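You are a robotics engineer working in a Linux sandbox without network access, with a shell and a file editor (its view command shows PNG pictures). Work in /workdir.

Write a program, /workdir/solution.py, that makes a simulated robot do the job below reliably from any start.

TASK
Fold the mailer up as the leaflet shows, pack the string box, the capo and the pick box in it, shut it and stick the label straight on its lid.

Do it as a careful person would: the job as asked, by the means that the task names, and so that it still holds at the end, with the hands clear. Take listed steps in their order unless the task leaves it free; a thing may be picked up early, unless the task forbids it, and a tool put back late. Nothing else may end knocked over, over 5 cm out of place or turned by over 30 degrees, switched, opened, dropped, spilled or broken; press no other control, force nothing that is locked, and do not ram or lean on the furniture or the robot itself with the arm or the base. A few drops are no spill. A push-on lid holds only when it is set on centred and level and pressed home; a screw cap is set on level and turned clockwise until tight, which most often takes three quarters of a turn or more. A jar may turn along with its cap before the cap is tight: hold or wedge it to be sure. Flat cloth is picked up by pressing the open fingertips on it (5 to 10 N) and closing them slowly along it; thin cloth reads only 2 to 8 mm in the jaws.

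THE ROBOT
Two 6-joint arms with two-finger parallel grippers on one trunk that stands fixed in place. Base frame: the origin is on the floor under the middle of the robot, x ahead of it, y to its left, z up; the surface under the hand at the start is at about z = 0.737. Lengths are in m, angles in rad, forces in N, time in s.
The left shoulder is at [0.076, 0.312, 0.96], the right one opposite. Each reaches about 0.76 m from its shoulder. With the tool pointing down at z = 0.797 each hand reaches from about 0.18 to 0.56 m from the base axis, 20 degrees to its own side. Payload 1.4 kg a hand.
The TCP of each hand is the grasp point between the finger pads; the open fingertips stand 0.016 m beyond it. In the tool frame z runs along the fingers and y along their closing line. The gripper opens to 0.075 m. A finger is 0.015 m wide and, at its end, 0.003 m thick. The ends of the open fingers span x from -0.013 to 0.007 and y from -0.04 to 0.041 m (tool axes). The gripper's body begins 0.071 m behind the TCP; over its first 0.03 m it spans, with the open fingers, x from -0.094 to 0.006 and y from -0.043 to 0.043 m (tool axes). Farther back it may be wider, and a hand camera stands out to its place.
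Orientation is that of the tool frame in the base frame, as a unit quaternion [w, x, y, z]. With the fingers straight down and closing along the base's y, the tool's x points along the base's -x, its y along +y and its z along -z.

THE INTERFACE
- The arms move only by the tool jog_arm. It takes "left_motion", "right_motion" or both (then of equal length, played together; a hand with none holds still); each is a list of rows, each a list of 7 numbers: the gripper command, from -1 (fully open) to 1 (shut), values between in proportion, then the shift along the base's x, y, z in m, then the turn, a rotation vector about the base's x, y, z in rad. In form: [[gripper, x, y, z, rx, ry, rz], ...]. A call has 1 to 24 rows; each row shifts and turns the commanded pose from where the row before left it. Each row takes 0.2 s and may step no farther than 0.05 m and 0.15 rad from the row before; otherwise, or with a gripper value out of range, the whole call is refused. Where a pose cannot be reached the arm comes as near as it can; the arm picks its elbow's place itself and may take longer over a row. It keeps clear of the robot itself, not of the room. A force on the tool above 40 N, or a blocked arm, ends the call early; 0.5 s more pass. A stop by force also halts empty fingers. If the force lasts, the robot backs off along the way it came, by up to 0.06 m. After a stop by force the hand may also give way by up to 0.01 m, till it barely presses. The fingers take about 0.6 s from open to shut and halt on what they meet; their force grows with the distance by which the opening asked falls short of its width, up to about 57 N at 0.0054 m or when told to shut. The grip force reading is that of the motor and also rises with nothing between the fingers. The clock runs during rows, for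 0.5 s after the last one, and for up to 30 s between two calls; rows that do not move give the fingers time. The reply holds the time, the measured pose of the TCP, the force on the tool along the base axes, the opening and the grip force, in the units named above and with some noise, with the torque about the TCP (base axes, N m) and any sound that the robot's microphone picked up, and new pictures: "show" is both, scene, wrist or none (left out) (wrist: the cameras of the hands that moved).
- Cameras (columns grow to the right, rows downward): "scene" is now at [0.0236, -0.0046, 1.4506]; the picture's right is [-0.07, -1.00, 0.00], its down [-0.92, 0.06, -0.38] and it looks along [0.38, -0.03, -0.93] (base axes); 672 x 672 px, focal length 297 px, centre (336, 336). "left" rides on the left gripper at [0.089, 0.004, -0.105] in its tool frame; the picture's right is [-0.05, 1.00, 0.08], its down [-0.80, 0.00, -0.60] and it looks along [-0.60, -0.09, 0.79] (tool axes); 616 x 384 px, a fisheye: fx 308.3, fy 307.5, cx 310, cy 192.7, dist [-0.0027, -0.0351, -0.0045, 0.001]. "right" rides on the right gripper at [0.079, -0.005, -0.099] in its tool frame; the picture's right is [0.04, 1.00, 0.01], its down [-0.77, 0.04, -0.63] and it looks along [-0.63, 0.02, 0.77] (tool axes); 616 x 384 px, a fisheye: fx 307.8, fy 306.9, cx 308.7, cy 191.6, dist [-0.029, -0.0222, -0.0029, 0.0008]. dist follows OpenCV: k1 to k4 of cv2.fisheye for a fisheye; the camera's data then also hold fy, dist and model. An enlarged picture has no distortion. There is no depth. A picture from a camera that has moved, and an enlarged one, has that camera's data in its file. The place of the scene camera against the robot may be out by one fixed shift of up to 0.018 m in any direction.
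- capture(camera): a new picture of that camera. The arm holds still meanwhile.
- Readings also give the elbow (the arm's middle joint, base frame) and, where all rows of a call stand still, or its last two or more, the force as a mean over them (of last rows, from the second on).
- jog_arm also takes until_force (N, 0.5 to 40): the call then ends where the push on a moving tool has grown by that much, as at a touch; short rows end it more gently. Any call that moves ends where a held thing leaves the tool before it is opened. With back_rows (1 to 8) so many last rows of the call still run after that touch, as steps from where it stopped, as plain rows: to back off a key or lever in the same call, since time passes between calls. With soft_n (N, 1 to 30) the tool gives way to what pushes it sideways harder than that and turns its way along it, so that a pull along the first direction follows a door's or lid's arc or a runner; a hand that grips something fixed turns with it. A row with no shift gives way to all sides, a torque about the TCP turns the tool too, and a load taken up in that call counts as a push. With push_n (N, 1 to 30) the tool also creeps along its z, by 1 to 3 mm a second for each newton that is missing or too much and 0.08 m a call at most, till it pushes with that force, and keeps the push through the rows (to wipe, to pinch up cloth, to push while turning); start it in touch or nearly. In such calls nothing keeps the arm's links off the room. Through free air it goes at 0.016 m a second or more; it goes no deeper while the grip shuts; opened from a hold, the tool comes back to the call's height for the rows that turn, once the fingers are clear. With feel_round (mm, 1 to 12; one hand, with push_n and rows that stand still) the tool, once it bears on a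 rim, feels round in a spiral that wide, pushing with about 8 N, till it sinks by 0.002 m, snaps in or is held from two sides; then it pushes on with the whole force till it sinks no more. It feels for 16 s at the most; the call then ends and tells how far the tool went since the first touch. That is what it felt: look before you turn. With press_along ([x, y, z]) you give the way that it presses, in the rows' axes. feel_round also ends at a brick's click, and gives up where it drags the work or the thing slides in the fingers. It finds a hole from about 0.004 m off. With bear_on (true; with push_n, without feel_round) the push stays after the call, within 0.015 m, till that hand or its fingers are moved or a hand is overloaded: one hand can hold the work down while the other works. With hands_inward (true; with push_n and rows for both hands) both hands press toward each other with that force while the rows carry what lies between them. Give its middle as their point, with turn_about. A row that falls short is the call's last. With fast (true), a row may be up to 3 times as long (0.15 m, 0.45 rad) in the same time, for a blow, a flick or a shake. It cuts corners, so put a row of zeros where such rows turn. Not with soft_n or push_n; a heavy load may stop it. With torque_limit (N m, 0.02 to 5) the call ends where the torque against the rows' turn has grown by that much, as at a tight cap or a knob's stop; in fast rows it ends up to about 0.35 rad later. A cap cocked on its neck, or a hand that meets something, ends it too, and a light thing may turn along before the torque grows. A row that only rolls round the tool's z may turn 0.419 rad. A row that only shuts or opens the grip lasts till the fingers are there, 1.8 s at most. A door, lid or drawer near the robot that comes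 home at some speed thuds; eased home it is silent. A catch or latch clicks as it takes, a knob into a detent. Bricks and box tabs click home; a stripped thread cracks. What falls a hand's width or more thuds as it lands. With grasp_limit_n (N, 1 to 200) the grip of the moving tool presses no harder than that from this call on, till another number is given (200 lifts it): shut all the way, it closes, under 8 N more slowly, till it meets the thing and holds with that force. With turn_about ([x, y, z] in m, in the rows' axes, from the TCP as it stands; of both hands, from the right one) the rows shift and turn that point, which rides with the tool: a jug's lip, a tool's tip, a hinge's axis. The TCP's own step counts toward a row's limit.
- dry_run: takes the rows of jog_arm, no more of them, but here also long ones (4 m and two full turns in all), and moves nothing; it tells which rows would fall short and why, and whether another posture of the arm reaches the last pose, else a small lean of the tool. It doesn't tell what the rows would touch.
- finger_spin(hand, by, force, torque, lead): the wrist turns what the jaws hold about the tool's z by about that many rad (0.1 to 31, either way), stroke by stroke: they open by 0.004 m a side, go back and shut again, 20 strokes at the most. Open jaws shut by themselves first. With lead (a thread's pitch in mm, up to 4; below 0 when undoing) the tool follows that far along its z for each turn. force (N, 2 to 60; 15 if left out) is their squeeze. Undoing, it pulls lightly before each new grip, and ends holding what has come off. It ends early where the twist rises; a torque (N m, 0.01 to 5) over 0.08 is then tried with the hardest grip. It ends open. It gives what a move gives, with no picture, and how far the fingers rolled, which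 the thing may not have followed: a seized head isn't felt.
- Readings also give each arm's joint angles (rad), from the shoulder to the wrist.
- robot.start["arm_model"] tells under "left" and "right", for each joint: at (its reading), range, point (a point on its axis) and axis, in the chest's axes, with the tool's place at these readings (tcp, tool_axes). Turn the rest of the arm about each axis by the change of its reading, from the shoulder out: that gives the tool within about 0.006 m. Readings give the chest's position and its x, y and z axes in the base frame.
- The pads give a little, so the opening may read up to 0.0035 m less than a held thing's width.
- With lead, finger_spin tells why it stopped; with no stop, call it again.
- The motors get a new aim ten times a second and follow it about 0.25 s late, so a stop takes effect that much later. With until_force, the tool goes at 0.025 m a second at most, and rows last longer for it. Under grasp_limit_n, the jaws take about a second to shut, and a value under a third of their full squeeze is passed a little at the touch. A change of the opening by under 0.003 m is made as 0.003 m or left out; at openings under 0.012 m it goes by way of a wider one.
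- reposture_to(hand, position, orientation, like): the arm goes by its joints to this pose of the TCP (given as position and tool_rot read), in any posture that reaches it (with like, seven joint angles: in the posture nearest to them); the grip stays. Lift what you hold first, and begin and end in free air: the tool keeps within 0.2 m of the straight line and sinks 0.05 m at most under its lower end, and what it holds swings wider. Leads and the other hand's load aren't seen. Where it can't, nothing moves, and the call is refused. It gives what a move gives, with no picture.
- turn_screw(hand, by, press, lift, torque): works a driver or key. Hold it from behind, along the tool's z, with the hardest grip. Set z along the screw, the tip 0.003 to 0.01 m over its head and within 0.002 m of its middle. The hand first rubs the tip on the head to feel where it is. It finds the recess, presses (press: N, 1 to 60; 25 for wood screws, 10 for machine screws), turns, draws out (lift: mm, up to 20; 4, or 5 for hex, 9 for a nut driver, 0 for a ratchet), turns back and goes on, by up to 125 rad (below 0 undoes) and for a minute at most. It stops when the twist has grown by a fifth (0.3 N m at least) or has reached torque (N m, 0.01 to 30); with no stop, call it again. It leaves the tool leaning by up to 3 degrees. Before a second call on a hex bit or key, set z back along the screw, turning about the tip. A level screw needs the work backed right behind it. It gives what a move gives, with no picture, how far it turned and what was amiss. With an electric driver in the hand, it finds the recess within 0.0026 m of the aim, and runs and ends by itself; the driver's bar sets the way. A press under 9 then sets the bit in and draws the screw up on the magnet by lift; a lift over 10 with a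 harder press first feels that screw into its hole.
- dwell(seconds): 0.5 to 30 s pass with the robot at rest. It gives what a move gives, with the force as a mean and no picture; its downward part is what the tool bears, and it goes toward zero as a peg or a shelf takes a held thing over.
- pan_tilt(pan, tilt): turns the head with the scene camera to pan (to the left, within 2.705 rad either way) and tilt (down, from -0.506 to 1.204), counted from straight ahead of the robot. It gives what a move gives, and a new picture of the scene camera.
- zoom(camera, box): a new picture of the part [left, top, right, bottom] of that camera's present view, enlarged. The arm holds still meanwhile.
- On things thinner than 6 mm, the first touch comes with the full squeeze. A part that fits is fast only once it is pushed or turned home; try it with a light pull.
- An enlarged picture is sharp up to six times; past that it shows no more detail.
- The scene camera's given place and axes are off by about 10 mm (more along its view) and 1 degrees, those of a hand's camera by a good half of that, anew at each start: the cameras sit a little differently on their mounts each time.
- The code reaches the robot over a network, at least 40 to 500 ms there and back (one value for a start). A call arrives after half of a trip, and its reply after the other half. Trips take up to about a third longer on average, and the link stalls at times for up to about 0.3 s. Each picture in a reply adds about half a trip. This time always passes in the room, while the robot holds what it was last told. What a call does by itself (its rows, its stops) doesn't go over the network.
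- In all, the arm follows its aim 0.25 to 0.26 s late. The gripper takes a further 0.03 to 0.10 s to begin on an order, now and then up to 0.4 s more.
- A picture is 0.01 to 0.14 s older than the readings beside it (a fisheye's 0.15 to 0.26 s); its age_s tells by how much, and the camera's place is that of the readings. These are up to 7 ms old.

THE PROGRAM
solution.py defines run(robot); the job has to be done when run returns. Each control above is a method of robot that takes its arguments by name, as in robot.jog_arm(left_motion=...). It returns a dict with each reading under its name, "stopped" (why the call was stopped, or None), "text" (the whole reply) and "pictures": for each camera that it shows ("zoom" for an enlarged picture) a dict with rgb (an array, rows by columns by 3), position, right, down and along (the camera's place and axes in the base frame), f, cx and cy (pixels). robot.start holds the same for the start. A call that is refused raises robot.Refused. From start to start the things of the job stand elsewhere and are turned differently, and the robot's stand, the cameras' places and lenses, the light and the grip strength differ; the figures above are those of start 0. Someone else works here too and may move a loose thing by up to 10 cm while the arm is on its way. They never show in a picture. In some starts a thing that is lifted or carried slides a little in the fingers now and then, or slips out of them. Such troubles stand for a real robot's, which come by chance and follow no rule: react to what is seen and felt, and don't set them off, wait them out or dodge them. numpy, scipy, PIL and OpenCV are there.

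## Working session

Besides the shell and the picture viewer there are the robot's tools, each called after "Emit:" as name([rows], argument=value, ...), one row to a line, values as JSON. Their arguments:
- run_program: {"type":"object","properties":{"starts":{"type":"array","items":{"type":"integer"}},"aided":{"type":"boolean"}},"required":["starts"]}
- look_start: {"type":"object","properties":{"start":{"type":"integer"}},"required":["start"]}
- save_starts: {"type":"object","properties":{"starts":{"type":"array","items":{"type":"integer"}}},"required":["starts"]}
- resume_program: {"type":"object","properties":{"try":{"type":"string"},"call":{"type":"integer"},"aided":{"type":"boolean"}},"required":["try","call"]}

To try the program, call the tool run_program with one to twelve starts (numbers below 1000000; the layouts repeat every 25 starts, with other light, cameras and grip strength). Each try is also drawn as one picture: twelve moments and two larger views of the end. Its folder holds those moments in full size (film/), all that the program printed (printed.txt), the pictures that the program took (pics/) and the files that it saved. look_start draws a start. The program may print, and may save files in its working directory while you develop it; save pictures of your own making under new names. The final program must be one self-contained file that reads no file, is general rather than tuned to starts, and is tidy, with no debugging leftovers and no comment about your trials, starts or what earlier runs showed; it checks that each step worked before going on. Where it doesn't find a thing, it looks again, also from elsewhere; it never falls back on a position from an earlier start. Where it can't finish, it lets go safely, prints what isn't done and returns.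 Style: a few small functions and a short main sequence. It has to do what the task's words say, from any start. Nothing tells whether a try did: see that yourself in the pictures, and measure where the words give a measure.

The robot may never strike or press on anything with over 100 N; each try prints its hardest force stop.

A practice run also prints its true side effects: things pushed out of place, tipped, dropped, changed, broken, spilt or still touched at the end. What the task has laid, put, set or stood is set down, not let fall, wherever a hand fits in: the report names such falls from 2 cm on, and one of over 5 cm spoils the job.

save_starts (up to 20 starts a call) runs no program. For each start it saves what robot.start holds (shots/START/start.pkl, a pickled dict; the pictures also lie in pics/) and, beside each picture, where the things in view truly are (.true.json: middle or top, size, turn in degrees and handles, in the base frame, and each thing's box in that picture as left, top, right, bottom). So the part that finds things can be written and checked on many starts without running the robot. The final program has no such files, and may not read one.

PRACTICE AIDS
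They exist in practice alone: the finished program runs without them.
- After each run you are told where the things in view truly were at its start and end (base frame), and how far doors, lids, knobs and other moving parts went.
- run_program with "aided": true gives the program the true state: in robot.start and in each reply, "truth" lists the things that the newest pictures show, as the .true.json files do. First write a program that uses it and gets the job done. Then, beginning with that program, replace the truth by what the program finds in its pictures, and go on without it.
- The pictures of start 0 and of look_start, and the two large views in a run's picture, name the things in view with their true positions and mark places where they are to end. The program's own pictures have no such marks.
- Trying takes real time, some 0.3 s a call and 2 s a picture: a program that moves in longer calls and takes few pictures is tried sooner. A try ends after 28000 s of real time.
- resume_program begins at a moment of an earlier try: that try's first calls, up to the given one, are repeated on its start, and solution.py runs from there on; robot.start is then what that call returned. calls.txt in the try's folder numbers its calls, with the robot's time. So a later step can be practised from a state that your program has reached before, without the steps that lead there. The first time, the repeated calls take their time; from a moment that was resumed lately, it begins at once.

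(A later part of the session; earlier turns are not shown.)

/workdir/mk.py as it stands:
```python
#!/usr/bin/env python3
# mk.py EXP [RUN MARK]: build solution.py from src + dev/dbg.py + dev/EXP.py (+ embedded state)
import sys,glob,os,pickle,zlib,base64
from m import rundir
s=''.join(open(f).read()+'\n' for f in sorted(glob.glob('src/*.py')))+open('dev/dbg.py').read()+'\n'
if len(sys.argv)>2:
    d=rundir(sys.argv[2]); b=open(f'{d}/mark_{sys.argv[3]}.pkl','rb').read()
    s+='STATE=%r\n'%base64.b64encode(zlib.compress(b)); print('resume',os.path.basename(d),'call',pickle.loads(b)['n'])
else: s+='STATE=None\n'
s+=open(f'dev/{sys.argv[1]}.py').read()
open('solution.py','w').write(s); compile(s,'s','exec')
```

```bash
cd /workdir && ls && wc -l src/* dev/* mk.py m.py && cat src/a_geo.py src/b_model.py src/c_arm.py
```

```text
dev
m.py
mk.py
mont.py
pics
runs
shots
solution.py
src
start0
   49 src/a_geo.py
   79 src/b_model.py
  107 src/c_arm.py
  240 src/d_world.py
  205 src/e_rig.py
   95 dev/base.py
   51 dev/cal1.py
   45 dev/cal2.py
   29 dev/cal3.py
   21 dev/cal4.py
   69 dev/dbg.py
   24 dev/e1.py
   18 dev/e2.py
   23 dev/e3.py
   19 dev/fr.py
   10 dev/lib.py
   38 dev/mock.py
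   16 dev/probe.py
   15 dev/reach.py
   15 dev/rect.py
   12 dev/tips.py
   20 dev/top.py
   60 dev/vis.py
   17 dev/x1.py
   20 dev/x2.py
   20 dev/x3.py
   23 dev/x4.py
   30 dev/x5.py
   11 mk.py
   22 m.py
 1403 total
from typing import NamedTuple

import cv2
import numpy as np
from scipy.ndimage import map_coordinates
from scipy.spatial.distance import cdist
from scipy.spatial.transform import Rotation

A = np.array
rad = np.radians
HANDS = ("left", "right")
UP = A([0.0, 0.0, 1.0])


class Trouble(Exception):
    """A step cannot be done or did not work."""


# ---------------------------------------------------------------- geometry

def unit(v):
    v = A(v, float)
    return v / np.linalg.norm(v, axis=-1, keepdims=True)


def rot(v):
    """Matrix of a rotation vector."""
    return cv2.Rodrigues(A(v, float))[0]


def rotvec(R):
    return cv2.Rodrigues(R)[0].ravel()


def frame(z, x=None, y=None):
    """Tool axes with the fingers along z and x (or else y) as near as may be to the way given."""
    z = unit(z)
    x = np.cross(y, z) if x is None else A(x, float)
    x = unit(x - z * (x @ z))
    return np.stack([x, np.cross(z, x), z], 1)


DOWN = frame([0, 0, -1], x=[-1, 0, 0])


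def leaning(toward, tilt, roll):
    """Tool axes for a hand whose body leans by tilt toward a level direction, its camera rolled away from the robot."""
    return rot(np.cross(UP, unit(toward)) * rad(tilt)) @ rot(UP * rad(roll)) @ DOWN

# ---------------------------------------------------------------- the mailer's cut pattern
# Mailer frame: origin under the middle of its floor, u to the right, v toward the lid, in mm.

CARD = 2.8


def mirrored(half):
    return half + [(-u, v) for u, v in half[::-1]]


def cut_pattern():
    """For each panel: its parent, a point of the crease between them, the crease's axis, its outline."""
    panels = {
        "floor": (None, (0, 0), (1, 0), mirrored([(98.4, -61.4), (98.4, 61.4)])),
        "front": ("floor", (0, -61.4), (-1, 0),
                  mirrored([(0, -106.5), (7, -109.4), (10.5, -116.4), (95, -116.4), (95, -61.4)])),
        "back": ("floor", (0, 61.4), (1, 0), mirrored([(95, 61.4), (95, 116.5)])),
        "lid": ("back", (0, 116.5), (1, 0), mirrored([(87, 116.5), (87, 236)])),
        "tuck": ("lid", (0, 236), (1, 0), mirrored([(82.4, 236), (82.4, 262), (80, 273), (72, 281.3), (61, 284)])),
    }
    ear = [(95, 64), (149.5, 64), (152.2, 67), (152.2, 98.5), (128, 111.7), (95, 114.4)]
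    wing = [(87, 118), (99, 122.5), (111.5, 133.5), (123.5, 151), (132.8, 170), (132.8, 212.8), (87, 228.6)]
    for k, s in (("R", 1), ("L", -1)):
        for name, parent, u0, outline in (
                ("fear", "front", 95, [(u, -v) for u, v in ear[::-1]]),
                ("bear", "back", 95, ear),
                ("outer", "floor", 98.4, [(98.4, -62), (153.4, -62), (153.4, 62), (98.4, 62)]),
                ("top", "outer" + k, 153.4, [(153.4, -58.7), (160, -58.5), (160, 58.5), (153.4, 58.7)]),
                ("inner", "top" + k, 160, [(160, -58.5), (213, -55.6), (213, 55.6), (160, 58.5)]),
                ("wing", "lid", 87, wing)):
            panels[name + k] = (parent, (s * u0, 0), (0, -s), [(s * u, v) for u, v in outline][::s])
    return panels


PANELS = cut_pattern()
CREASES = list(PANELS)[1:]
SLOTS = [[(a * u, b * v) for u, v in ((89.6, 19), (89.6, 45), (94, 45), (94, 19))][::a * b]
         for a in (1, -1) for b in (1, -1)]


def flat(points):
    """Points of the pattern as they lie in the unfolded card's middle plane (m)."""
    return np.c_[A(points, float), np.full(len(points), CARD / 2)] / 1000


def fold(angles, R0=np.eye(3), t0=np.zeros(3)):
    """The rigid motion (R, t) of every panel for these crease angles."""
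    out = {"floor": (R0, t0)}
    for name, angle in zip(CREASES, angles):
        parent, (u, v), (a, b), _ = PANELS[name]
        R, t = out[parent]
        r, c = rot([a * angle, b * angle, 0]), A([u, v, CARD / 2]) / 1000
        out[name] = (R @ r, t + R @ (c - r @ c))
    return out


def edge_samples(step=4):
    """Points along the pattern's edges: panel number, place, direction, and whether it is a crease or a slit."""
    outlines = [A(p[3], np.float32) for p in PANELS.values()]
    rows = []
    for k, poly in enumerate(outlines + [A(s, np.float32) for s in SLOTS]):
        for a, b in zip(poly, np.roll(poly, -1, 0)):
            length = np.linalg.norm(b - a)
            if length < 7:
                continue
            d, n = (b - a) / length, max(1, int((length - 4) / step))
            for s in 2 + (length - 4) * (np.arange(n) + 0.5) / n:
                p, slot = a + d * s, k >= len(outlines)
                near = [not slot and any(cv2.pointPolygonTest(o, (float(p[0] + d[1] * w), float(p[1] - d[0] * w)), False) >= 0
                                         for o in outlines) for w in (0.3, 4)]
                rows.append((0 if slot else k, *p, *d, near[0], near[1] and not near[0]))
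    rows = A(rows)
    return rows[:, 0].astype(int), flat(rows[:, 1:3]), np.c_[rows[:, 3:5], 0 * rows[:, 0]], rows[:, 5] > 0, rows[:, 6] > 0


EDGE_PANEL, EDGE_POINT, EDGE_WAY, EDGE_CREASE, EDGE_SLIT = edge_samples()
PANEL_POINTS = {name: flat(panel[3] + [(u, v) for u in range(-210, 211, 20) for v in range(-110, 290, 20)
                                       if cv2.pointPolygonTest(A(panel[3], np.float32), (u, v), False) > 0])
                for name, panel in PANELS.items()}
# ---------------------------------------------------------------- arms and cameras

JOINTS = [0, 1, 3, 4, 5, 6]
TIP = A([-0.002, 0.0, 0.016])          # between the fingertips, from the TCP in tool axes
SAG = rad([0, 0.05, 0.08, 0.55, 0.5, 0])   # how far the joints give, per N m
HAND_BALLS = A([(0, -1, -8, 7), (0, 1, -8, 7), (-10, 0, -55, 19), (-38, 0, -58, 19), (-42, 0, -135, 34), (-42, 0, -180, 34), (91, 0, -130, 26), (40, 0, -138, 10)]
               + [(x, y, -94, 22) for x in (-11, -42, -73) for y in (-27, 27)]) / 1000    # x, y, z from the tip, radius


class Arm:
    """Kinematics of one arm. Its poses are those of the point between the fingertips."""

    def __init__(self, start, hand):
        m, chest = start["arm_model"][hand], A(start["chest position"])
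        self.at, self.range = A(m["at"])[JOINTS], A(m["range"])[JOINTS]
        self.points, self.axes = A(m["point"])[JOINTS] + chest, unit(A(m["axis"])[JOINTS])
        self.R = Rotation.from_matrix(A(m["tool_axes"]).T).as_matrix()
        self.p = A(m["tcp"]) + chest + self.R @ TIP

    def forward(self, q):
        """Tip, tool axes, and a point and the axis of every joint."""
        R, t, points, axes = np.eye(3), np.zeros(3), [], []
        for c, a, turn in zip(self.points, self.axes, q - self.at):
            points.append(R @ c + t)
            axes.append(R @ a)
            r = rot(a * turn)
            R, t = R @ r, t + R @ (c - r @ c)
        return R @ self.p + t, R @ self.R, A(points), A(axes)

    def inverse(self, p, R, q, margin=0.05):
        """Joint angles near q for a pose, and how far they miss it."""
        for _ in range(30):
            p1, R1, points, axes = self.forward(q)
            miss = np.r_[p - p1, 0.2 * rotvec(R @ R1.T)]
            if np.linalg.norm(miss) < 5e-5:
                break
            J = np.r_[np.cross(axes, p1 - points).T, 0.2 * axes.T]
            step = np.linalg.solve(J.T @ J + 2e-5 * np.eye(6), J.T @ miss)
            q = np.clip(q + step * min(1, 0.4 / np.abs(step).max()), self.range[:, 0] + margin, self.range[:, 1] - margin)
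        return q, np.linalg.norm(miss)

    def balls(self, q, gap=0.0):
        """Centres and radii of balls that cover the hand and the arm; the first two are the fingertips."""
        p, R, points, _ = self.forward(q)
        hand = HAND_BALLS[:, :3].copy()
        hand[:, 1] = np.sign(hand[:, 1]) * np.maximum(np.abs(hand[:, 1]), gap / 2 - hand[:, 2] * 0.1)
        links = [np.linspace(points[1], points[2], 7), np.linspace(points[2], points[3], 7), points[4:5]]
        return np.concatenate([p + hand @ R.T, *links]), np.r_[HAND_BALLS[:, 3], np.full(13, 0.038), 0.045, 0.045]

    def sag(self, q):
        """How far the arm's own weight bends each joint."""
        p, R, points, axes = self.forward(q)
        centres = np.r_[(points[1:5] + points[2:6]) / 2, [p + R @ [-0.04, 0, -0.115]]]
        weights = np.outer([1.47, 0.98, 0.46, 0.4, 0.75], -9.81 * UP)
        return SAG * [axes[j] @ np.cross(centres - points[j], weights)[max(j - 1, 0):].sum(0) for j in range(6)]


class Camera:
    """A picture with its lens and its place."""

    def __init__(self, picture):
        self.rgb = picture["rgb"]
        self.p = A(picture["position"], float)
        self.R = Rotation.from_matrix(A([picture[k] for k in ("right", "down", "along")]).T).as_matrix()
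        self.f = A([picture["f"], picture.get("fy", picture["f"])])
        self.centre = A([picture["cx"], picture["cy"]]) - 0.5
        self.lens = [*picture["dist"][::-1], 1] if picture.get("dist") is not None else None

    def project(self, X):
        d = (X - self.p) @ self.R
        if self.lens is None:
            return self.centre + self.f * d[..., :2] / np.maximum(d[..., 2:], 1e-3)
        r = np.linalg.norm(d[..., :2], axis=-1, keepdims=True) + 1e-12
        angle = np.minimum(np.arctan2(r, d[..., 2:]), 1.4)
        return self.centre + self.f * d[..., :2] / r * angle * np.polyval(self.lens, angle ** 2)

    def ray(self, uv):
        xy = (A(uv, float) - self.centre) / self.f
        if self.lens is None:
            return unit(np.concatenate([xy, np.ones_like(xy[..., :1])], -1)) @ self.R.T
        angle = r = np.linalg.norm(xy, axis=-1, keepdims=True) + 1e-12
        for _ in range(8):
            angle = r / np.polyval(self.lens, angle ** 2)
        return np.concatenate([xy / r * np.sin(angle), np.cos(angle)], -1) @ self.R.T

    def on_level(self, uv, z):
        """Where the rays of these pixels meet the height z."""
        d = self.ray(uv)
        return self.p + d * (z - self.p[2]) / d[..., 2:]

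    def sees(self, uv, border=4):
        inside = ((uv > border) & (uv < A(self.rgb.shape[1::-1]) - 1 - border)).all(-1)
        return inside if self.lens is None else inside & (np.linalg.norm((uv - self.centre) / self.f, axis=-1) < 0.93)


def sample(image, uv):
    return map_coordinates(image, [uv[..., 1], uv[..., 0]], order=1, mode="nearest")


def brownness(rgb):
    smooth = cv2.GaussianBlur(rgb.astype(np.float32), (0, 0), 0.7) + 8
    return np.log(smooth[..., 0] / smooth[..., 2])


def lightness(rgb):
    return np.log(cv2.GaussianBlur(rgb.astype(np.float32).mean(2), (0, 0), 0.7) + 8)
```

```bash
cd /workdir && cat src/d_world.py
```

```text
# ---------------------------------------------------------------- what the pictures tell

def hand_blocks(gap):
    """Corners of the convex blocks that make up a hand, from the point between the fingertips (m)."""
    def block(*slices):
        return A([(x, y, z) for z, xs, ys in slices for x in xs for y in ys]) / 1000
    g = gap * 500
    return [block((0, (-6, 7), (s * g, s * (g + 2.5))), (-20, (-21, 7), (s * g, s * (g + 6))),
                  (-72, (-80, 7), (s * g, s * (g + 26))), (-87, (-90, 7), (s * g, s * (g + 26)))) for s in (1, -1)] + [
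        block((-85, (-93, 9), (-max(45, g + 28), max(45, g + 28))), (-112, (-93, 9), (-45, 45))),
        block((-112, (-75, -9), (-33, 33)), (-215, (-75, -9), (-33, 33))),
        block((-140, (-12, -10), (-7, 7)), (-152, (-12, -10), (-7, 7)), (-120, (85, 87), (-7, 7)), (-135, (95, 97), (-7, 7))),
        block((-108, (70, 112), (-22, 22)), (-152, (70, 112), (-22, 22)))]


class World:
    """A running estimate, with its covariance, of the arms' and cameras' errors and of the mailer's state."""

    OFFSET = {"left": slice(0, 6), "right": slice(6, 12)}           # joint offsets
    PLAY = {"left": slice(12, 18), "right": slice(18, 24)}          # the joints' play in the newest picture
    MOUNT = {"left": slice(24, 30), "right": slice(30, 36), "scene": slice(36, 42)}
    BOX = slice(42, 48)                                             # x, y, z, two tilts, yaw
    FOLDS = slice(48, 48 + len(CREASES))

    def __init__(self, arms):
        self.arms = arms
        joints, mount = rad([1, 0.8, 0.8, 1.5, 1.5, 2.5]), [0.005] * 3 + [0.008] * 3
        spread = np.r_[joints, joints, np.zeros(12), mount, mount, [0.012] * 3, [0.015] * 3, np.zeros(6 + len(CREASES))]
        self.x, self.P = np.zeros(len(spread)), np.diag(spread ** 2 + 1e-12)

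    def reset(self, index, value, spread):
        self.x[index] = value
        self.P[index, :] = self.P[:, index] = 0
        k = np.arange(len(self.x))[index]
        self.P[k, k] = np.square(spread) + 1e-12

    def loosen(self, shift=0.004, turn=2.0):
        """Allow for the mailer having slid on the table."""
        k = self.BOX.start + A([0, 1, 5])
        self.P[k, k] += A([shift, shift, rad(turn)]) ** 2

    def expect(self, spread, **degrees):
        for name, angle in degrees.items():
            self.reset(self.FOLDS.start + CREASES.index(name), rad(angle), rad(spread))

    def angle(self, name):
        return np.degrees(self.x[self.FOLDS][CREASES.index(name)])

    def box(self, x=None):
        b = (self.x if x is None else x)[self.BOX]
        return rot([0, 0, b[5]]) @ rot([b[3], b[4], 0]), b[:3]

    def panels(self, x=None):
        return fold((self.x if x is None else x)[self.FOLDS], *self.box(x))

    def true_pose(self, hand, q, p, R, x=None, bend=None):
        """Where something that rides on a hand truly is, given where the readings put it."""
        x = self.x if x is None else x
        arm = self.arms[hand]
        p0, R0 = arm.forward(q)[:2]
        p1, R1 = arm.forward(q + x[self.OFFSET[hand]] + x[self.PLAY[hand]] + (arm.sag(q) if bend is None else bend))[:2]
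        return p1 + R1 @ R0.T @ (p - p0), R1 @ R0.T @ R

    def aim(self, view, x=None):
        """Put a picture's camera where it truly was."""
        x = self.x if x is None else x
        p, R = view.told
        if view.name in HANDS:
            p, R = self.true_pose(view.name, view.q[view.name], p, R, x, view.bend)
        mount = x[self.MOUNT[view.name]]
        view.p, view.R = p + R @ mount[:3], R @ rot(mount[3:])
        return view

    def update(self, measure, active, weigh):
        """One step of an iterated Kalman filter; self.prior holds the belief before the measurement."""
        x0, P0 = self.prior
        miss = measure(self.x)
        J = np.zeros((len(miss), len(x0)))
        for k in active:
            J[:, k] = (measure(self.x + 1e-5 * (np.arange(len(x0)) == k)) - miss) / 1e-5
        step = np.zeros(len(x0))
        for _ in range(5):
            Jw = J.T * weigh(miss + J @ step)
            P = np.linalg.solve(np.eye(len(x0)) + P0 @ Jw @ J, P0)
            step = x0 - self.x - P @ Jw @ (miss + J @ (x0 - self.x))
        self.x, self.P = self.x + step, (P + P.T) / 2
        return miss + J @ step

    def free(self, *slices):
        """The numbers in these parts of the state that are not known exactly."""
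        k = np.concatenate([np.arange(len(self.x))[s] for s in slices])
        return k[np.diag(self.prior[1])[k] > 1e-10]

    def edges(self, x=None):
        """Points, directions and outward normals of the edge samples, and their panels' normals."""
        moves = list(self.panels(x).values())
        R, t = A([m[0] for m in moves])[EDGE_PANEL], A([m[1] for m in moves])[EDGE_PANEL]
        way = np.einsum("nij,nj->ni", R, EDGE_WAY)
        return np.einsum("nij,nj->ni", R, EDGE_POINT) + t, way, np.cross(way, R[:, :, 2]), R[:, :, 2]

    def card_along(self, origin, X):
        """For the rays from origin through X: how far along (X is at 1) they first meet a panel, and which."""
        best, which = np.full(len(X), np.inf), np.full(len(X), -1)
        for k, (name, (R, t)) in enumerate(self.panels().items()):
            o, d = (origin - t) @ R, (X - origin) @ R
            s = (CARD / 2000 - o[2]) / np.where(np.abs(d[:, 2]) < 1e-9, 1e-9, d[:, 2])
            hit, poly = (o[:2] + s[:, None] * d[:, :2]) * 1000, A(PANELS[name][3], float)
            a, b = poly[None], np.roll(poly, -1, 0)[None]
            u, v = hit[:, :1], hit[:, 1:]
            crossed = ((a[..., 1] > v) != (b[..., 1] > v)) & (
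                u < a[..., 0] + (v - a[..., 1]) * (b[..., 0] - a[..., 0]) / (b[..., 1] - a[..., 1] + 1e-9))
            nearer = (crossed.sum(1) % 2 == 1) & (s > 0) & (s < best)
            best[nearer], which[nearer] = s[nearer], k
        return best, which

    def hand_mask(self, view):
        """The pixels of a picture that the hands and wrists may cover."""
        mask = np.zeros(view.rgb.shape[:2], np.uint8)
        for hand in HANDS:
            p, R, points, _ = self.arms[hand].forward(view.q[hand] + self.x[self.OFFSET[hand]])
            blocks = [p + b @ R.T for b in hand_blocks(view.gap[hand])[:3 if hand == view.name else None]]
            if hand != view.name:
                cube = A([(x, y, z) for x in (-1, 1) for y in (-1, 1) for z in (-1, 1)]) * 0.036
                blocks += [np.r_[points[j] + cube, points[j + 1] + cube] for j in (2, 3, 4)]
            for b in blocks:
                if (((b - view.p) @ view.R[:, 2]) > 0.005).all():
                    uv = np.clip(view.project(b), -5000, 5000)
                    cv2.fillConvexPoly(mask, cv2.convexHull(uv.astype(np.int32)), 1)
        return cv2.dilate(mask, np.ones((7, 7), np.uint8))

    def outline_in(self, view):
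        """The mailer's edges in a picture: pixel, outward normal, height on the cut face, visibility, backdrop."""
        X, way, out, normal = self.edges()
        uv = self.aim(view).project(X)
        along = unit(view.project(X + way * 1e-3) - uv + 1e-9)
        n = np.c_[along[:, 1], -along[:, 0]]
        n *= np.sign(((view.project(X + out * 1e-3) - uv) * n).sum(1) + 1e-9)[:, None]
        sight = unit(view.p - X)
        facing = (normal * sight).sum(1)
        lift = np.where((out * sight).sum(1) > 0, 0, np.sign(facing) * CARD / 2000)
        reach = np.linalg.norm(view.p - X, axis=1)
        hidden = (1 - self.card_along(view.p, X - out * 1e-3)[0]) * reach > 0.004
        behind = self.card_along(view.p, view.p + view.ray(uv + n * 0.003 * view.f[0] / reach[:, None]))[1]
        visible = view.sees(uv) & ~hidden & (np.abs(facing) > 0.12) & (sample(self.hand_mask(view), uv) == 0)
        return view.project(X + normal * lift[:, None]), n, lift, visible, behind

    def see(self, view, reaches=(10, 6, 4, 2.5, 2), least=0.55):
        """Fit the mailer's outline to a picture; gives the share of its visible edge that was found."""
        own = [self.MOUNT[view.name]]
        if view.name in HANDS:
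            self.reset(self.PLAY[view.name], 0, rad([0.15, 0.08, 0.08, 0.2, 0.15, 0.3]))
            own += [self.OFFSET[view.name], self.PLAY[view.name]]
        self.prior = self.x.copy(), self.P.copy()
        active, brown = self.free(*own, self.BOX, self.FOLDS), brownness(view.rgb)
        if view.shift is not None:
            self.x[own[0]][3:] += view.shift
        for reach in reaches:
            uv, n, lift, visible, behind = self.outline_in(view)
            visible &= ~EDGE_CREASE & (behind < 0)
            s = np.arange(-reach, reach + 0.1, 0.25)
            inner, outer = (sample(brown, uv[:, None] + n[:, None] * (s + side)[:, None]) for side in (-1, 1))
            best = (inner - outer).argmax(1)
            found = visible & ((inner - outer).max(1) > 0.1) & (best > 0) & (best < len(s) - 1)
            target = uv + n * (s[best] - 0.2)[:, None]

            def measure(x):
                X, _, _, normal = self.edges(x)
                return ((self.aim(view, x).project(X + normal * lift[:, None]) - target) * n).sum(1)[found]
            miss = self.update(measure, active, lambda r: 0.5 / (1 + (r / (reach / 3)) ** 2) ** 2)
        found[found] = np.abs(miss) < 1.3
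        view.marks = uv, visible, found
        share = found.sum() / max(visible.sum(), 40)
        if share < least:
            self.x, self.P = self.prior
        self.aim(view)
        return share

    def search_turn(self, view):
        """The turn of a camera that best lays the mailer's outline on the picture."""
        uv, n, _, visible, behind = self.outline_in(view)
        use = visible & ~EDGE_CREASE & (behind < 0)
        brown, d = cv2.GaussianBlur(brownness(view.rgb), (0, 0), 2), view.ray(uv[use])
        shifts = np.stack(np.meshgrid(*[np.arange(-42, 43, 3)] * 2), -1).reshape(-1, 1, 2)
        options = []
        for roll in rad(np.arange(-6, 7, 2)):
            at = view.project(view.p + d @ rot(view.R[:, 2] * roll)) + shifts
            score = np.clip(sample(brown, at - n[use] * 4) - sample(brown, at + n[use] * 4), -0.1, 0.35).mean(1)
            du, dv = shifts[score.argmax(), 0] / view.f
            options.append((score.max(), dv, -du, -roll))
        return A(max(options)[1:])

    def see_fingertips(self, views):
        """Tie a hand's camera to its open fingertips, from those pictures that show them against the card."""
        view = views[-1]
        p, R = view.tool
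        tips = A([p + R @ [0.0065, s * (view.gap[view.name] / 2 + 0.002), 0] for s in (-1, 1)])

        def predict(x):
            mount = x[self.MOUNT[view.name]]
            view.p, view.R = view.told[0] + view.told[1] @ mount[:3], view.told[1] @ rot(mount[3:])
            return view.project(tips)
        found = []
        for uv in predict(self.x):
            window = uv + A([(du, dv) for du in (-22, 0, 22) for dv in (-22, 0, 22)])
            clear = [v for v in views if (self.card_along(self.aim(v).p, v.p + v.ray(window))[1] >= 0).all()]
            found.append(np.median([find_fingertip(v.rgb, uv) for v in clear], axis=0) if clear else [np.nan] * 2)
        found = A(found)
        use = ~np.isnan(found)
        self.prior = self.x.copy(), self.P.copy()
        self.update(lambda x: (predict(x) - found)[use], self.free(self.MOUNT[view.name]), lambda r: 2 / (1 + (r / 8) ** 2))
        return use.all()


def find_fingertip(rgb, uv):
    """The top of the dark finger near uv, seen against card."""
    u, v = np.round(uv).astype(int) - 22
    crop = rgb[v:v + 52, u:u + 44].astype(np.float32)
    red = cv2.resize(cv2.GaussianBlur(crop[..., 0] * 1.5 - crop[..., 2], (0, 0), 0.6), None, fx=4, fy=4, interpolation=cv2.INTER_CUBIC)
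    dark = red < (np.percentile(red[-40:], 10) + np.median(red[:40])) / 2
    _, labels, stats, _ = cv2.connectedComponentsWithStats(dark.astype(np.uint8))
    rows, cols = np.nonzero(labels == 1 + stats[1:, cv2.CC_STAT_AREA].argmax())
    return A([u + (cols[rows < rows.min() + 5].mean() + 0.5) / 4 - 0.5, v + rows.min() / 4 - 0.5])


class View(Camera):
    """A picture together with the robot's readings at that moment."""

    def __init__(self, picture, name, readings, arms):
        super().__init__(picture)
        self.name, self.told, self.shift = name, (self.p, self.R), None
        self.q = {h: A(readings[h + "_joint angles"])[JOINTS] for h in HANDS}
        self.gap = {h: readings[h + "_finger_gap"] for h in HANDS}
        if name in HANDS:
            self.tool, self.bend = read_pose(readings, name), arms[name].sag(self.q[name])


def read_pose(readings, hand):
    R = Rotation.from_quat(np.roll(readings[hand + "_tool_rot"], -1)).as_matrix()
    return A(readings[hand + "_position"]) + R @ TIP, R
```

```bash
cd /workdir && cat src/e_rig.py && cat mk.py dev/dbg.py dev/x1.py
```

```text
# ---------------------------------------------------------------- moving

OPEN = 0.075
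STIFFNESS = A([70, 70, 70, 11, 11, 11])     # of the joints, N m per rad


class Pose(NamedTuple):
    """A waypoint: the point between the fingertips, the tool's axes, the opening and the force to press with."""
    p: np.ndarray
    R: np.ndarray
    gap: float = 0.0
    force: np.ndarray = np.zeros(3)

    def toward(self, other, share):
        return Pose(self.p + (other.p - self.p) * share, rot(rotvec(other.R @ self.R.T) * share) @ self.R,
                    other.gap, self.force + (other.force - self.force) * share)

    def moved(self, by=0.0, **changes):
        return self._replace(p=self.p + by, **changes)


class Rig:
    """The robot, moved by true fingertip poses."""

    def __init__(self, robot):
        self.robot, self.now = robot, dict(robot.start)
        self.arms = {h: Arm(self.now, h) for h in HANDS}
        self.world = World(self.arms)
        self.sent = {h: read_pose(self.now, h) for h in HANDS}      # the command, as the readings would give it
        self.goal = {h: Pose(*self.sent[h], OPEN) for h in HANDS}   # where the fingertips are meant to be
        self.obstacles = {"robot": (A([0, 0, 0.868]), np.eye(3), A([0.185, 0.5, 0.035]))}    # middle, axes, half size
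        self.trim = {h: np.zeros(3) for h in HANDS}                 # what is added to make up for friction

    def call(self, control, **arguments):
        self.now.update(getattr(self.robot, control)(**arguments))
        return self.now

    def joints(self, hand):
        return A(self.now[hand + "_joint angles"])[JOINTS]

    def pose(self, hand):
        self.world.reset(self.world.PLAY[hand], 0, 0)
        return self.world.true_pose(hand, self.joints(hand), *read_pose(self.now, hand))

    def lag(self, hand):
        """How far the fingertips stay behind the command: what they press with."""
        return self.sent[hand][0] - read_pose(self.now, hand)[0]

    def command_for(self, hand, pose, q):
        """The command that brings the fingertips to a true pose, its joint angles, and whether it is in reach."""
        arm, offset = self.arms[hand], self.world.x[self.world.OFFSET[hand]]
        q, miss = arm.inverse(pose.p, pose.R, q + offset)
        p, _, points, axes = arm.forward(q)
        q = q - offset - arm.sag(q)
        command = q + np.cross(axes, p - points) @ pose.force / STIFFNESS
        inside = (np.abs(command - arm.range.mean(1)) < np.ptp(arm.range, axis=1) / 2 - 0.01).all()
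        return *arm.forward(command)[:2], q, miss < 0.002 and inside

    def interpolate(self, ways, step, turn, last):
        """Cut the hands' ways into steps that they take together."""
        steps = {h: [] for h in ways}
        for k in range(max(map(len, ways.values()))):
            to = {h: way[min(k, len(way) - 1)] for h, way in ways.items()}
            n = max(max((np.linalg.norm(to[h].p - last[h].p) + 0.002 * np.linalg.norm(to[h].force - last[h].force)) / step,
                        np.linalg.norm(rotvec(to[h].R @ last[h].R.T)) / turn, k == 0 or to[h].gap != last[h].gap) for h in ways)
            for h in ways:
                steps[h] += [last[h].toward(to[h], s) for s in np.linspace(0, 1, int(np.ceil(n - 1e-3)) + 1)[1:]]
            last = to
        return steps

    def move(self, ways, step=0.035, turn=0.13, wait=0, **options):
        """Take the hands along their waypoints. Tells whether they went the whole way."""
        rows, states = {}, {}
        for hand, steps in self.interpolate(ways, step, turn, self.goal).items():
            q, (p0, R0) = self.joints(hand), self.sent[hand]
            rows[hand], states[hand] = [], []
            for pose in steps + steps[-1:] * wait:
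                p1, R1, q, fine = self.command_for(hand, pose.moved(self.trim[hand]), q)
                if not fine:
                    raise Trouble(f"the {hand} hand cannot reach {np.round(pose.p, 3).tolist()}")
                shift, spin = p1 - R1 @ TIP - (p0 - R0 @ TIP), rotvec(R1 @ R0.T)
                shift, spin = shift / max(1, np.linalg.norm(shift) / 0.0499), spin / max(1, np.linalg.norm(spin) / 0.1499)
                p0, R0 = p0 - R0 @ TIP + shift + rot(spin) @ R0 @ TIP, rot(spin) @ R0
                rows[hand].append([float(n) for n in (1 - 2 * pose.gap / OPEN, *shift, *spin)])
                states[hand].append(((p0, R0), pose))
        for k in range(0, len(rows[hand]), 24):
            self.call("jog_arm", **{h + "_motion": rows[h][k:k + 24] for h in rows}, **options)
            halted = [h for h in rows if self.now["stopped"] or h + " hand out of reach" in self.now["text"]]
            for h in rows:
                self.sent[h], self.goal[h] = states[h][k:k + 24][-1]
            for h in halted:
                self.sent[h], self.trim[h] = read_pose(self.now, h), np.zeros(3)
                self.goal[h] = Pose(*self.pose(h), self.goal[h].gap)
            if halted:
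                return False
        return True

    def shift(self, hand, by, **options):
        return self.move({hand: [self.goal[hand].moved(by, force=np.zeros(3))]}, **options)

    def settle(self, *hands, within=0.0008):
        """Make up for the joints' friction, in free air."""
        for _ in range(4):
            miss = {h: self.goal[h].p - self.pose(h)[0] for h in hands}
            miss = {h: m for h, m in miss.items() if np.linalg.norm(m) > within}
            if not miss:
                return
            for h in miss:
                self.trim[h] = np.clip(self.trim[h] + miss[h], -0.008, 0.008)
            self.move({h: [self.goal[h]] for h in miss})

    def solve(self, hand, poses):
        """Joint angles for a row of poses, or None if one is out of reach."""
        arm, out = self.arms[hand], []
        x, y = poses[0].p[:2] - arm.points[0, :2]
        roll = np.arctan2(-poses[0].R[1, 0] - poses[0].R[0, 1], poses[0].R[1, 1] - poses[0].R[0, 0])
        q = A([-np.arctan2(y, x), 0.6, 1.8, 0.4, 1.57, np.clip((roll - np.arctan2(y, x) + np.pi) % (2 * np.pi) - np.pi, -2, 2)])
        for pose in poses:
            q, miss = arm.inverse(pose.p, pose.R, q, margin=0.11)
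            if miss > 0.001:
                return None
            out.append(q)
        return out

    def crowding(self, ways, handled=(), tips=False):
        """How deep, in sum and at most, the arms get into each other's and other things' room along these ways."""
        steps = self.interpolate(ways, 0.035, 0.3, {h: way[0] for h, way in ways.items()})
        paths = {h: self.solve(h, steps[h]) if h in ways else [self.joints(h)] for h in HANDS}
        if None in paths.values():
            return np.inf, np.inf
        balls = {h: [self.arms[h].balls(q, steps[h][k].gap if h in ways else self.goal[h].gap) for k, q in enumerate(paths[h])]
                 for h in HANDS}
        centres, radii = {h: A([b[0] for b in balls[h]]) for h in HANDS}, balls["left"][0][1]
        apart = np.linalg.norm(centres["left"][:, :, None] - centres["right"][:, None], axis=3) - radii[:, None] - radii
        hard, soft = [apart.min((1, 2))], []
        card = np.concatenate([PANEL_POINTS[n] @ R.T + t for n, (R, t) in self.world.panels().items() if n not in handled])
        for h in ways:
            c, r = centres[h][:, 0 if tips else 2:], radii[0 if tips else 2:]
            hard.append((c[..., 2] - r).min(1) - self.at(0, 0)[2] + 0.01)
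            for middle, axes, half in self.obstacles.values():
                beyond = np.abs((c - middle) @ axes) - half
                hard.append((np.linalg.norm(np.maximum(beyond, 0), axis=2) + np.minimum(beyond.max(2), 0) - r).min(1))
            soft.append((cdist(c.reshape(-1, 3), card).min(1).reshape(c.shape[:2]) - r).min(1))
        hard, soft = np.concatenate(hard), np.concatenate(soft)
        return np.square(np.maximum(0.02 - hard, 0) / 0.01).sum() + np.square(np.maximum(0.012 - soft, 0) / 0.015).sum(), -hard.min()

    def best(self, options, **checks):
        """Of several plans (dislike, ways), the ways of the one with the least sum of dislike and crowding."""
        cost, depth, choice = np.inf, np.inf, None
        for dislike, ways in sorted(options, key=lambda option: option[0]):
            if dislike >= cost:
                break
            crowding, deepest = self.crowding(ways, **checks)
            if dislike + crowding < cost:
                cost, depth, choice = dislike + crowding, deepest, ways
        if depth > 0.004:
            raise Trouble("the arms have no room for this move")
        return choice

    def travel(self, targets):
        """Take the hands to these poses through free air."""
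        def way(hand, height, aside):
            a, b = self.goal[hand].moved(force=np.zeros(3)), targets[hand]
            ends = [a.moved(UP * max(height - a.p[2], 0)), b.moved(UP * max(height - b.p[2], 0))]
            q = self.solve(hand, [b])
            if q is None:
                raise Trouble(f"the {hand} hand cannot reach {np.round(b.p, 3).tolist()}")
            away = unit((self.arms[hand].points[0] + [0.15, 0, 0] - self.at(0, 0)) * [1, 1, 0]) * aside
            swing = [ends[0].toward(ends[1], s).moved(away, R=self.arms[hand].forward(self.joints(hand) * (1 - s) + q[0] * s)[1])
                     for s in (0.3, 0.7)]
            return [a, ends[0], *swing, ends[1], b]
        ways = self.best([(height * 10 + aside * 20, {h: way(h, self.at(0, 0)[2] + height, aside) for h in targets})
                          for height in (0, 0.04, 0.08, 0.13, 0.19) for aside in (0, 0.05, 0.1)], tips=True)
        if not self.move({h: way[1:] for h, way in ways.items()}, step=0.045, turn=0.145):
            raise Trouble("an arm was stopped on its way")

    def view(self, name):
        return View(self.call("capture", camera=name)["pictures"][name], name, self.now, self.arms)

    def close_view(self, centre, half):
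        """An enlarged picture of the scene around a point."""
        head = self.head
        head.p, head.R = head.told
        uv, size = head.project(centre), head.f[0] * half / ((centre - head.p) @ head.R[:, 2])
        corner = np.clip(uv - size, 0, A(head.rgb.shape[1::-1]) - 1 - 2 * size).astype(int)
        box = [int(n) for n in (*corner, *(corner + int(2 * size)))]
        return View(self.call("zoom", camera="scene", box=box)["pictures"]["zoom"], "scene", self.now, self.arms)

    def turn_head(self, pan, tilt):
        self.head = View(self.call("pan_tilt", pan=pan, tilt=tilt)["pictures"]["scene"], "scene", self.now, self.arms)
        return self.head

    # Places and ways in the mailer's frame (mm, degrees).

    def at(self, u, v, w=0):
        R, t = self.world.box()
        return t + R @ A([u, v, w]) / 1000

    def way(self, u, v, w=0):
        return self.world.box()[0] @ unit([u, v, w])

    def local(self, p):
        R, t = self.world.box()
        return (p - t) @ R * 1000

#!/usr/bin/env python3
# mk.py EXP [RUN MARK]: build solution.py from src + dev/dbg.py + dev/EXP.py (+ embedded state)
import sys,glob,os,pickle,zlib,base64
from m import rundir
s=''.join(open(f).read()+'\n' for f in sorted(glob.glob('src/*.py')))+open('dev/dbg.py').read()+'\n'
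if len(sys.argv)>2:
    d=rundir(sys.argv[2]); b=open(f'{d}/mark_{sys.argv[3]}.pkl','rb').read()
    s+='STATE=%r\n'%base64.b64encode(zlib.compress(b)); print('resume',os.path.basename(d),'call',pickle.loads(b)['n'])
else: s+='STATE=None\n'
s+=open(f'dev/{sys.argv[1]}.py').read()
open('solution.py','w').write(s); compile(s,'s','exec')
# ---- development helpers
import pickle,base64,zlib,time
np.set_printoptions(suppress=True,precision=1,linewidth=170)
_call=Rig.call
def _c(self,control,**k):
    r=_call(self,control,**k); self.n=getattr(self,'n',0)+1
    if control=='jog_arm':
        extra=[l for l in r['text'].split('\n') if l and not l.startswith(('t:','left_','right_','chest','head','truth','left joints','right joints','pictures'))]
        if r['stopped'] or extra: print('  !',self.n,r['stopped'],extra)
    return r
Rig.call=_c
def mark(rig,name):
    d={k:v for k,v in rig.__dict__.items() if k not in('robot','now','arms','world','head')}
    d['goal']={h:tuple(g) for h,g in rig.goal.items()}
    d['W']={k:v for k,v in rig.world.__dict__.items() if k not in('arms','prior')}
    d['arms']={h:a.__dict__ for h,a in rig.arms.items()}; d['now']={k:v for k,v in rig.now.items() if k not in('pictures','truth')}
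    if hasattr(rig,'head'): d['head']={k:(v if k!='rgb' else v.shape) for k,v in rig.head.__dict__.items() if k!='marks'}
    pickle.dump(d,open(f'mark_{name}.pkl','wb')); print('mark',name,rig.n,'t',rig.now['t'])
def restore(robot):
    if type(robot).__name__=="Mock": robot.resume(pickle.loads(zlib.decompress(base64.b64decode(STATE))))
    d=pickle.loads(zlib.decompress(base64.b64decode(STATE))); rig=Rig.__new__(Rig); rig.robot=robot; rig.arms={}
    for h,a in d.pop('arms').items(): rig.arms[h]=Arm.__new__(Arm); rig.arms[h].__dict__=a
    rig.world=World(rig.arms); rig.world.__dict__.update(d.pop('W'))
    if 'head' in d: rig.head=View.__new__(View); rig.head.__dict__=d.pop('head'); rig.head.rgb=np.zeros(rig.head.rgb,np.uint8)
    rig.__dict__.update(d); rig.now.update(robot.start)
    rig.goal={h:Pose(*g) if len(g)>2 else Pose(*g,OPEN) for h,g in rig.goal.items()}; return rig
def things(rig):
    t=rig.now.get('truth',[]); t=t['things'] if isinstance(t,dict) else t
    return {x['name']:x for x in t}
SHORT={'front wall':'front','back wall':'back','lid':'lid','tuck flap':'tuck'}
for s_,k_ in(('right','R'),('left','L')):
    for a_,b_ in(('front ear','fear'),('back ear','bear'),('outer wall','outer'),('wall top','top'),('inner wall','inner'),('lid wing','wing')): SHORT[s_+' '+a_]=b_+k_
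def angles(rig):
    return {SHORT[n[7:]]:t['now'] for n,t in things(rig).items() if n.startswith('mailer') and 'now' in t}
def tell(rig,tag=''):
    T=things(rig); m=T.get('mailer'); s=''
    if m: s=f"box {(A(m['centre'])*1000).round().astype(int)} yaw {m['yaw']:.0f} tilt {m['tilt']}"
    print('   ',rig.n,tag,s,' '.join(f'{k}={v:.0f}' for k,v in angles(rig).items() if abs(v)>.6))
def show(rig,h,tag=''):
    R=rig.world.box()[0]
    print(rig.n,tag,h[0],'at',rig.local(rig.pose(h)[0]),'lag',rig.lag(h)@R*1000,'F',A(rig.now[h+'_wrist_force'])@R,'gap %.1f'%(rig.now[h+'_finger_gap']*1000))
def peek(rig,u,v,w=20,half=.13,tag=''):
    V=rig.close_view(rig.at(u,v,w),half); tell(rig,tag); return V
def overlay(rig,view,name):
    im=view.rgb.copy(); uv,vis,good=view.marks
    for q,g in zip(uv[vis],good[vis]): cv2.circle(im,(int(round(q[0])),int(round(q[1]))),1,(0,255,0) if g else (255,0,0),-1)
    cv2.imwrite(f'ov_{rig.n:03d}_{name}.png',im[...,::-1])
def T(rig,du,dv,tilt,x=None,y=None):
    """tool leaning toward (du,dv) by tilt"""
    d=rig.way(du,dv); z=-d*np.sin(rad(tilt))-UP*np.cos(rad(tilt))
    return frame(z,x=None if x is None else rig.way(*x),y=None if y is None else rig.way(*y))
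LOG=[]
def logq(rig,h):
    q=rig.joints(h); arm=rig.arms[h]; p,R,pts,ax=arm.forward(q); pr,Rr=read_pose(rig.now,h); ps,Rs=rig.sent[h]
    qc,_=arm.inverse(p+ps-pr,Rs@Rr.T@R,q,0); F=A(rig.now[h+'_wrist_force']); Tq=A(rig.now[h+'_wrist_torque']); tcp=A(rig.now[h+'_position'])
    tau=np.cross(ax,tcp-pts)@F+ax@Tq; LOG.append(np.r_[qc-q,tau]); pickle.dump(LOG,open('logq.pkl','wb'))
def true_obstacles(rig):
    T=things(rig)
    for n in('string box','capo','pick box'):
        if n in T: t=T[n]; rig.obstacles[n]=(A(t['centre']),rot(UP*rad(t['yaw'])),A(t['size'])/2)
    if 'label' in T:
        t=T['label']; R=rot(UP*rad(t['yaw'])); rig.obstacles['feeder']=(A(t['centre'])+R@[0,.026,-.036],R,A([.06,.071,.04]))
_best=Rig.best
def _b(self,options,**k):
    t=time.process_time(); options=list(options); w=_best(self,options,**k); i=[o[1] is w for o in options].index(True)
    c=self.crowding(w,**k)
    if not k.get('tips') or c[0]>3: print('  plan',i,'of',len(options),'dislike %.1f crowd %.1f depth %.0f'%(options[i][0],c[0],c[1]*1000),'%.1fs'%(time.process_time()-t),'travel' if k.get('tips') else '')
    return w
Rig.best=_b
def run(robot):
    rig=Rig(robot); w=rig.world; m=things(rig)['mailer']; true_obstacles(rig)
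    w.reset(w.BOX,[*m['centre'][:2],m['centre'][2]-.0014,0,0,rad(m['yaw'])],[.003,.003,.003,0,0,.02])
    park={'left':Pose(A([.26,.36,.93]),DOWN,OPEN),'right':Pose(A([.26,-.36,.93]),DOWN,OPEN)}
    rig.move({h:[park[h]] for h in HANDS}); rig.turn_head(0,1.15); true_obstacles(rig)
    v=rig.close_view(rig.at(0,80),.28); v.shift=w.search_turn(v); print('scene',w.see(v))
    for h,s in(('left',1),('right',-1)):
        views=[]; good=0
        for dx,dy,dz,az,tilt,roll in((.04,.03,.15,0,0,0),(.04,.1,.08,60,25,45),(.06,.0,.08,180,25,55),(.0,.08,.09,90,40,0),(-.04,.02,.08,0,10,-30),(.03,-.04,.08,120,40,-60),(-.02,.06,.08,90,10,-90),(.07,.05,.07,160,35,-100)):
            p=Pose(rig.at(0,0)+[dx,s*dy,dz],leaning([np.cos(rad(az)),s*np.sin(rad(az)),0],tilt,s*roll),OPEN)
            if not rig.solve(h,[p]): print('skip',h,az,tilt,roll); continue
            rig.travel({h:p,**({'left':park['left']} if h=='right' and not views else {})}); v=rig.view(h)
            if not good: v.shift=w.search_turn(v)
            p0=rig.local(rig.pose(h)[0]); sh=w.see(v,(16,10,6,4,2.5,2) if good<4 else (8,5,3,2)); good+=sh>.55; views.append(v)
            print(h,round(sh,2),rig.local(rig.pose(h)[0])-p0)
        print(w.see_fingertips(views),np.degrees(w.x[w.OFFSET[h]]),w.x[w.MOUNT[h]]*1000)
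    mark(rig,'cal')
```

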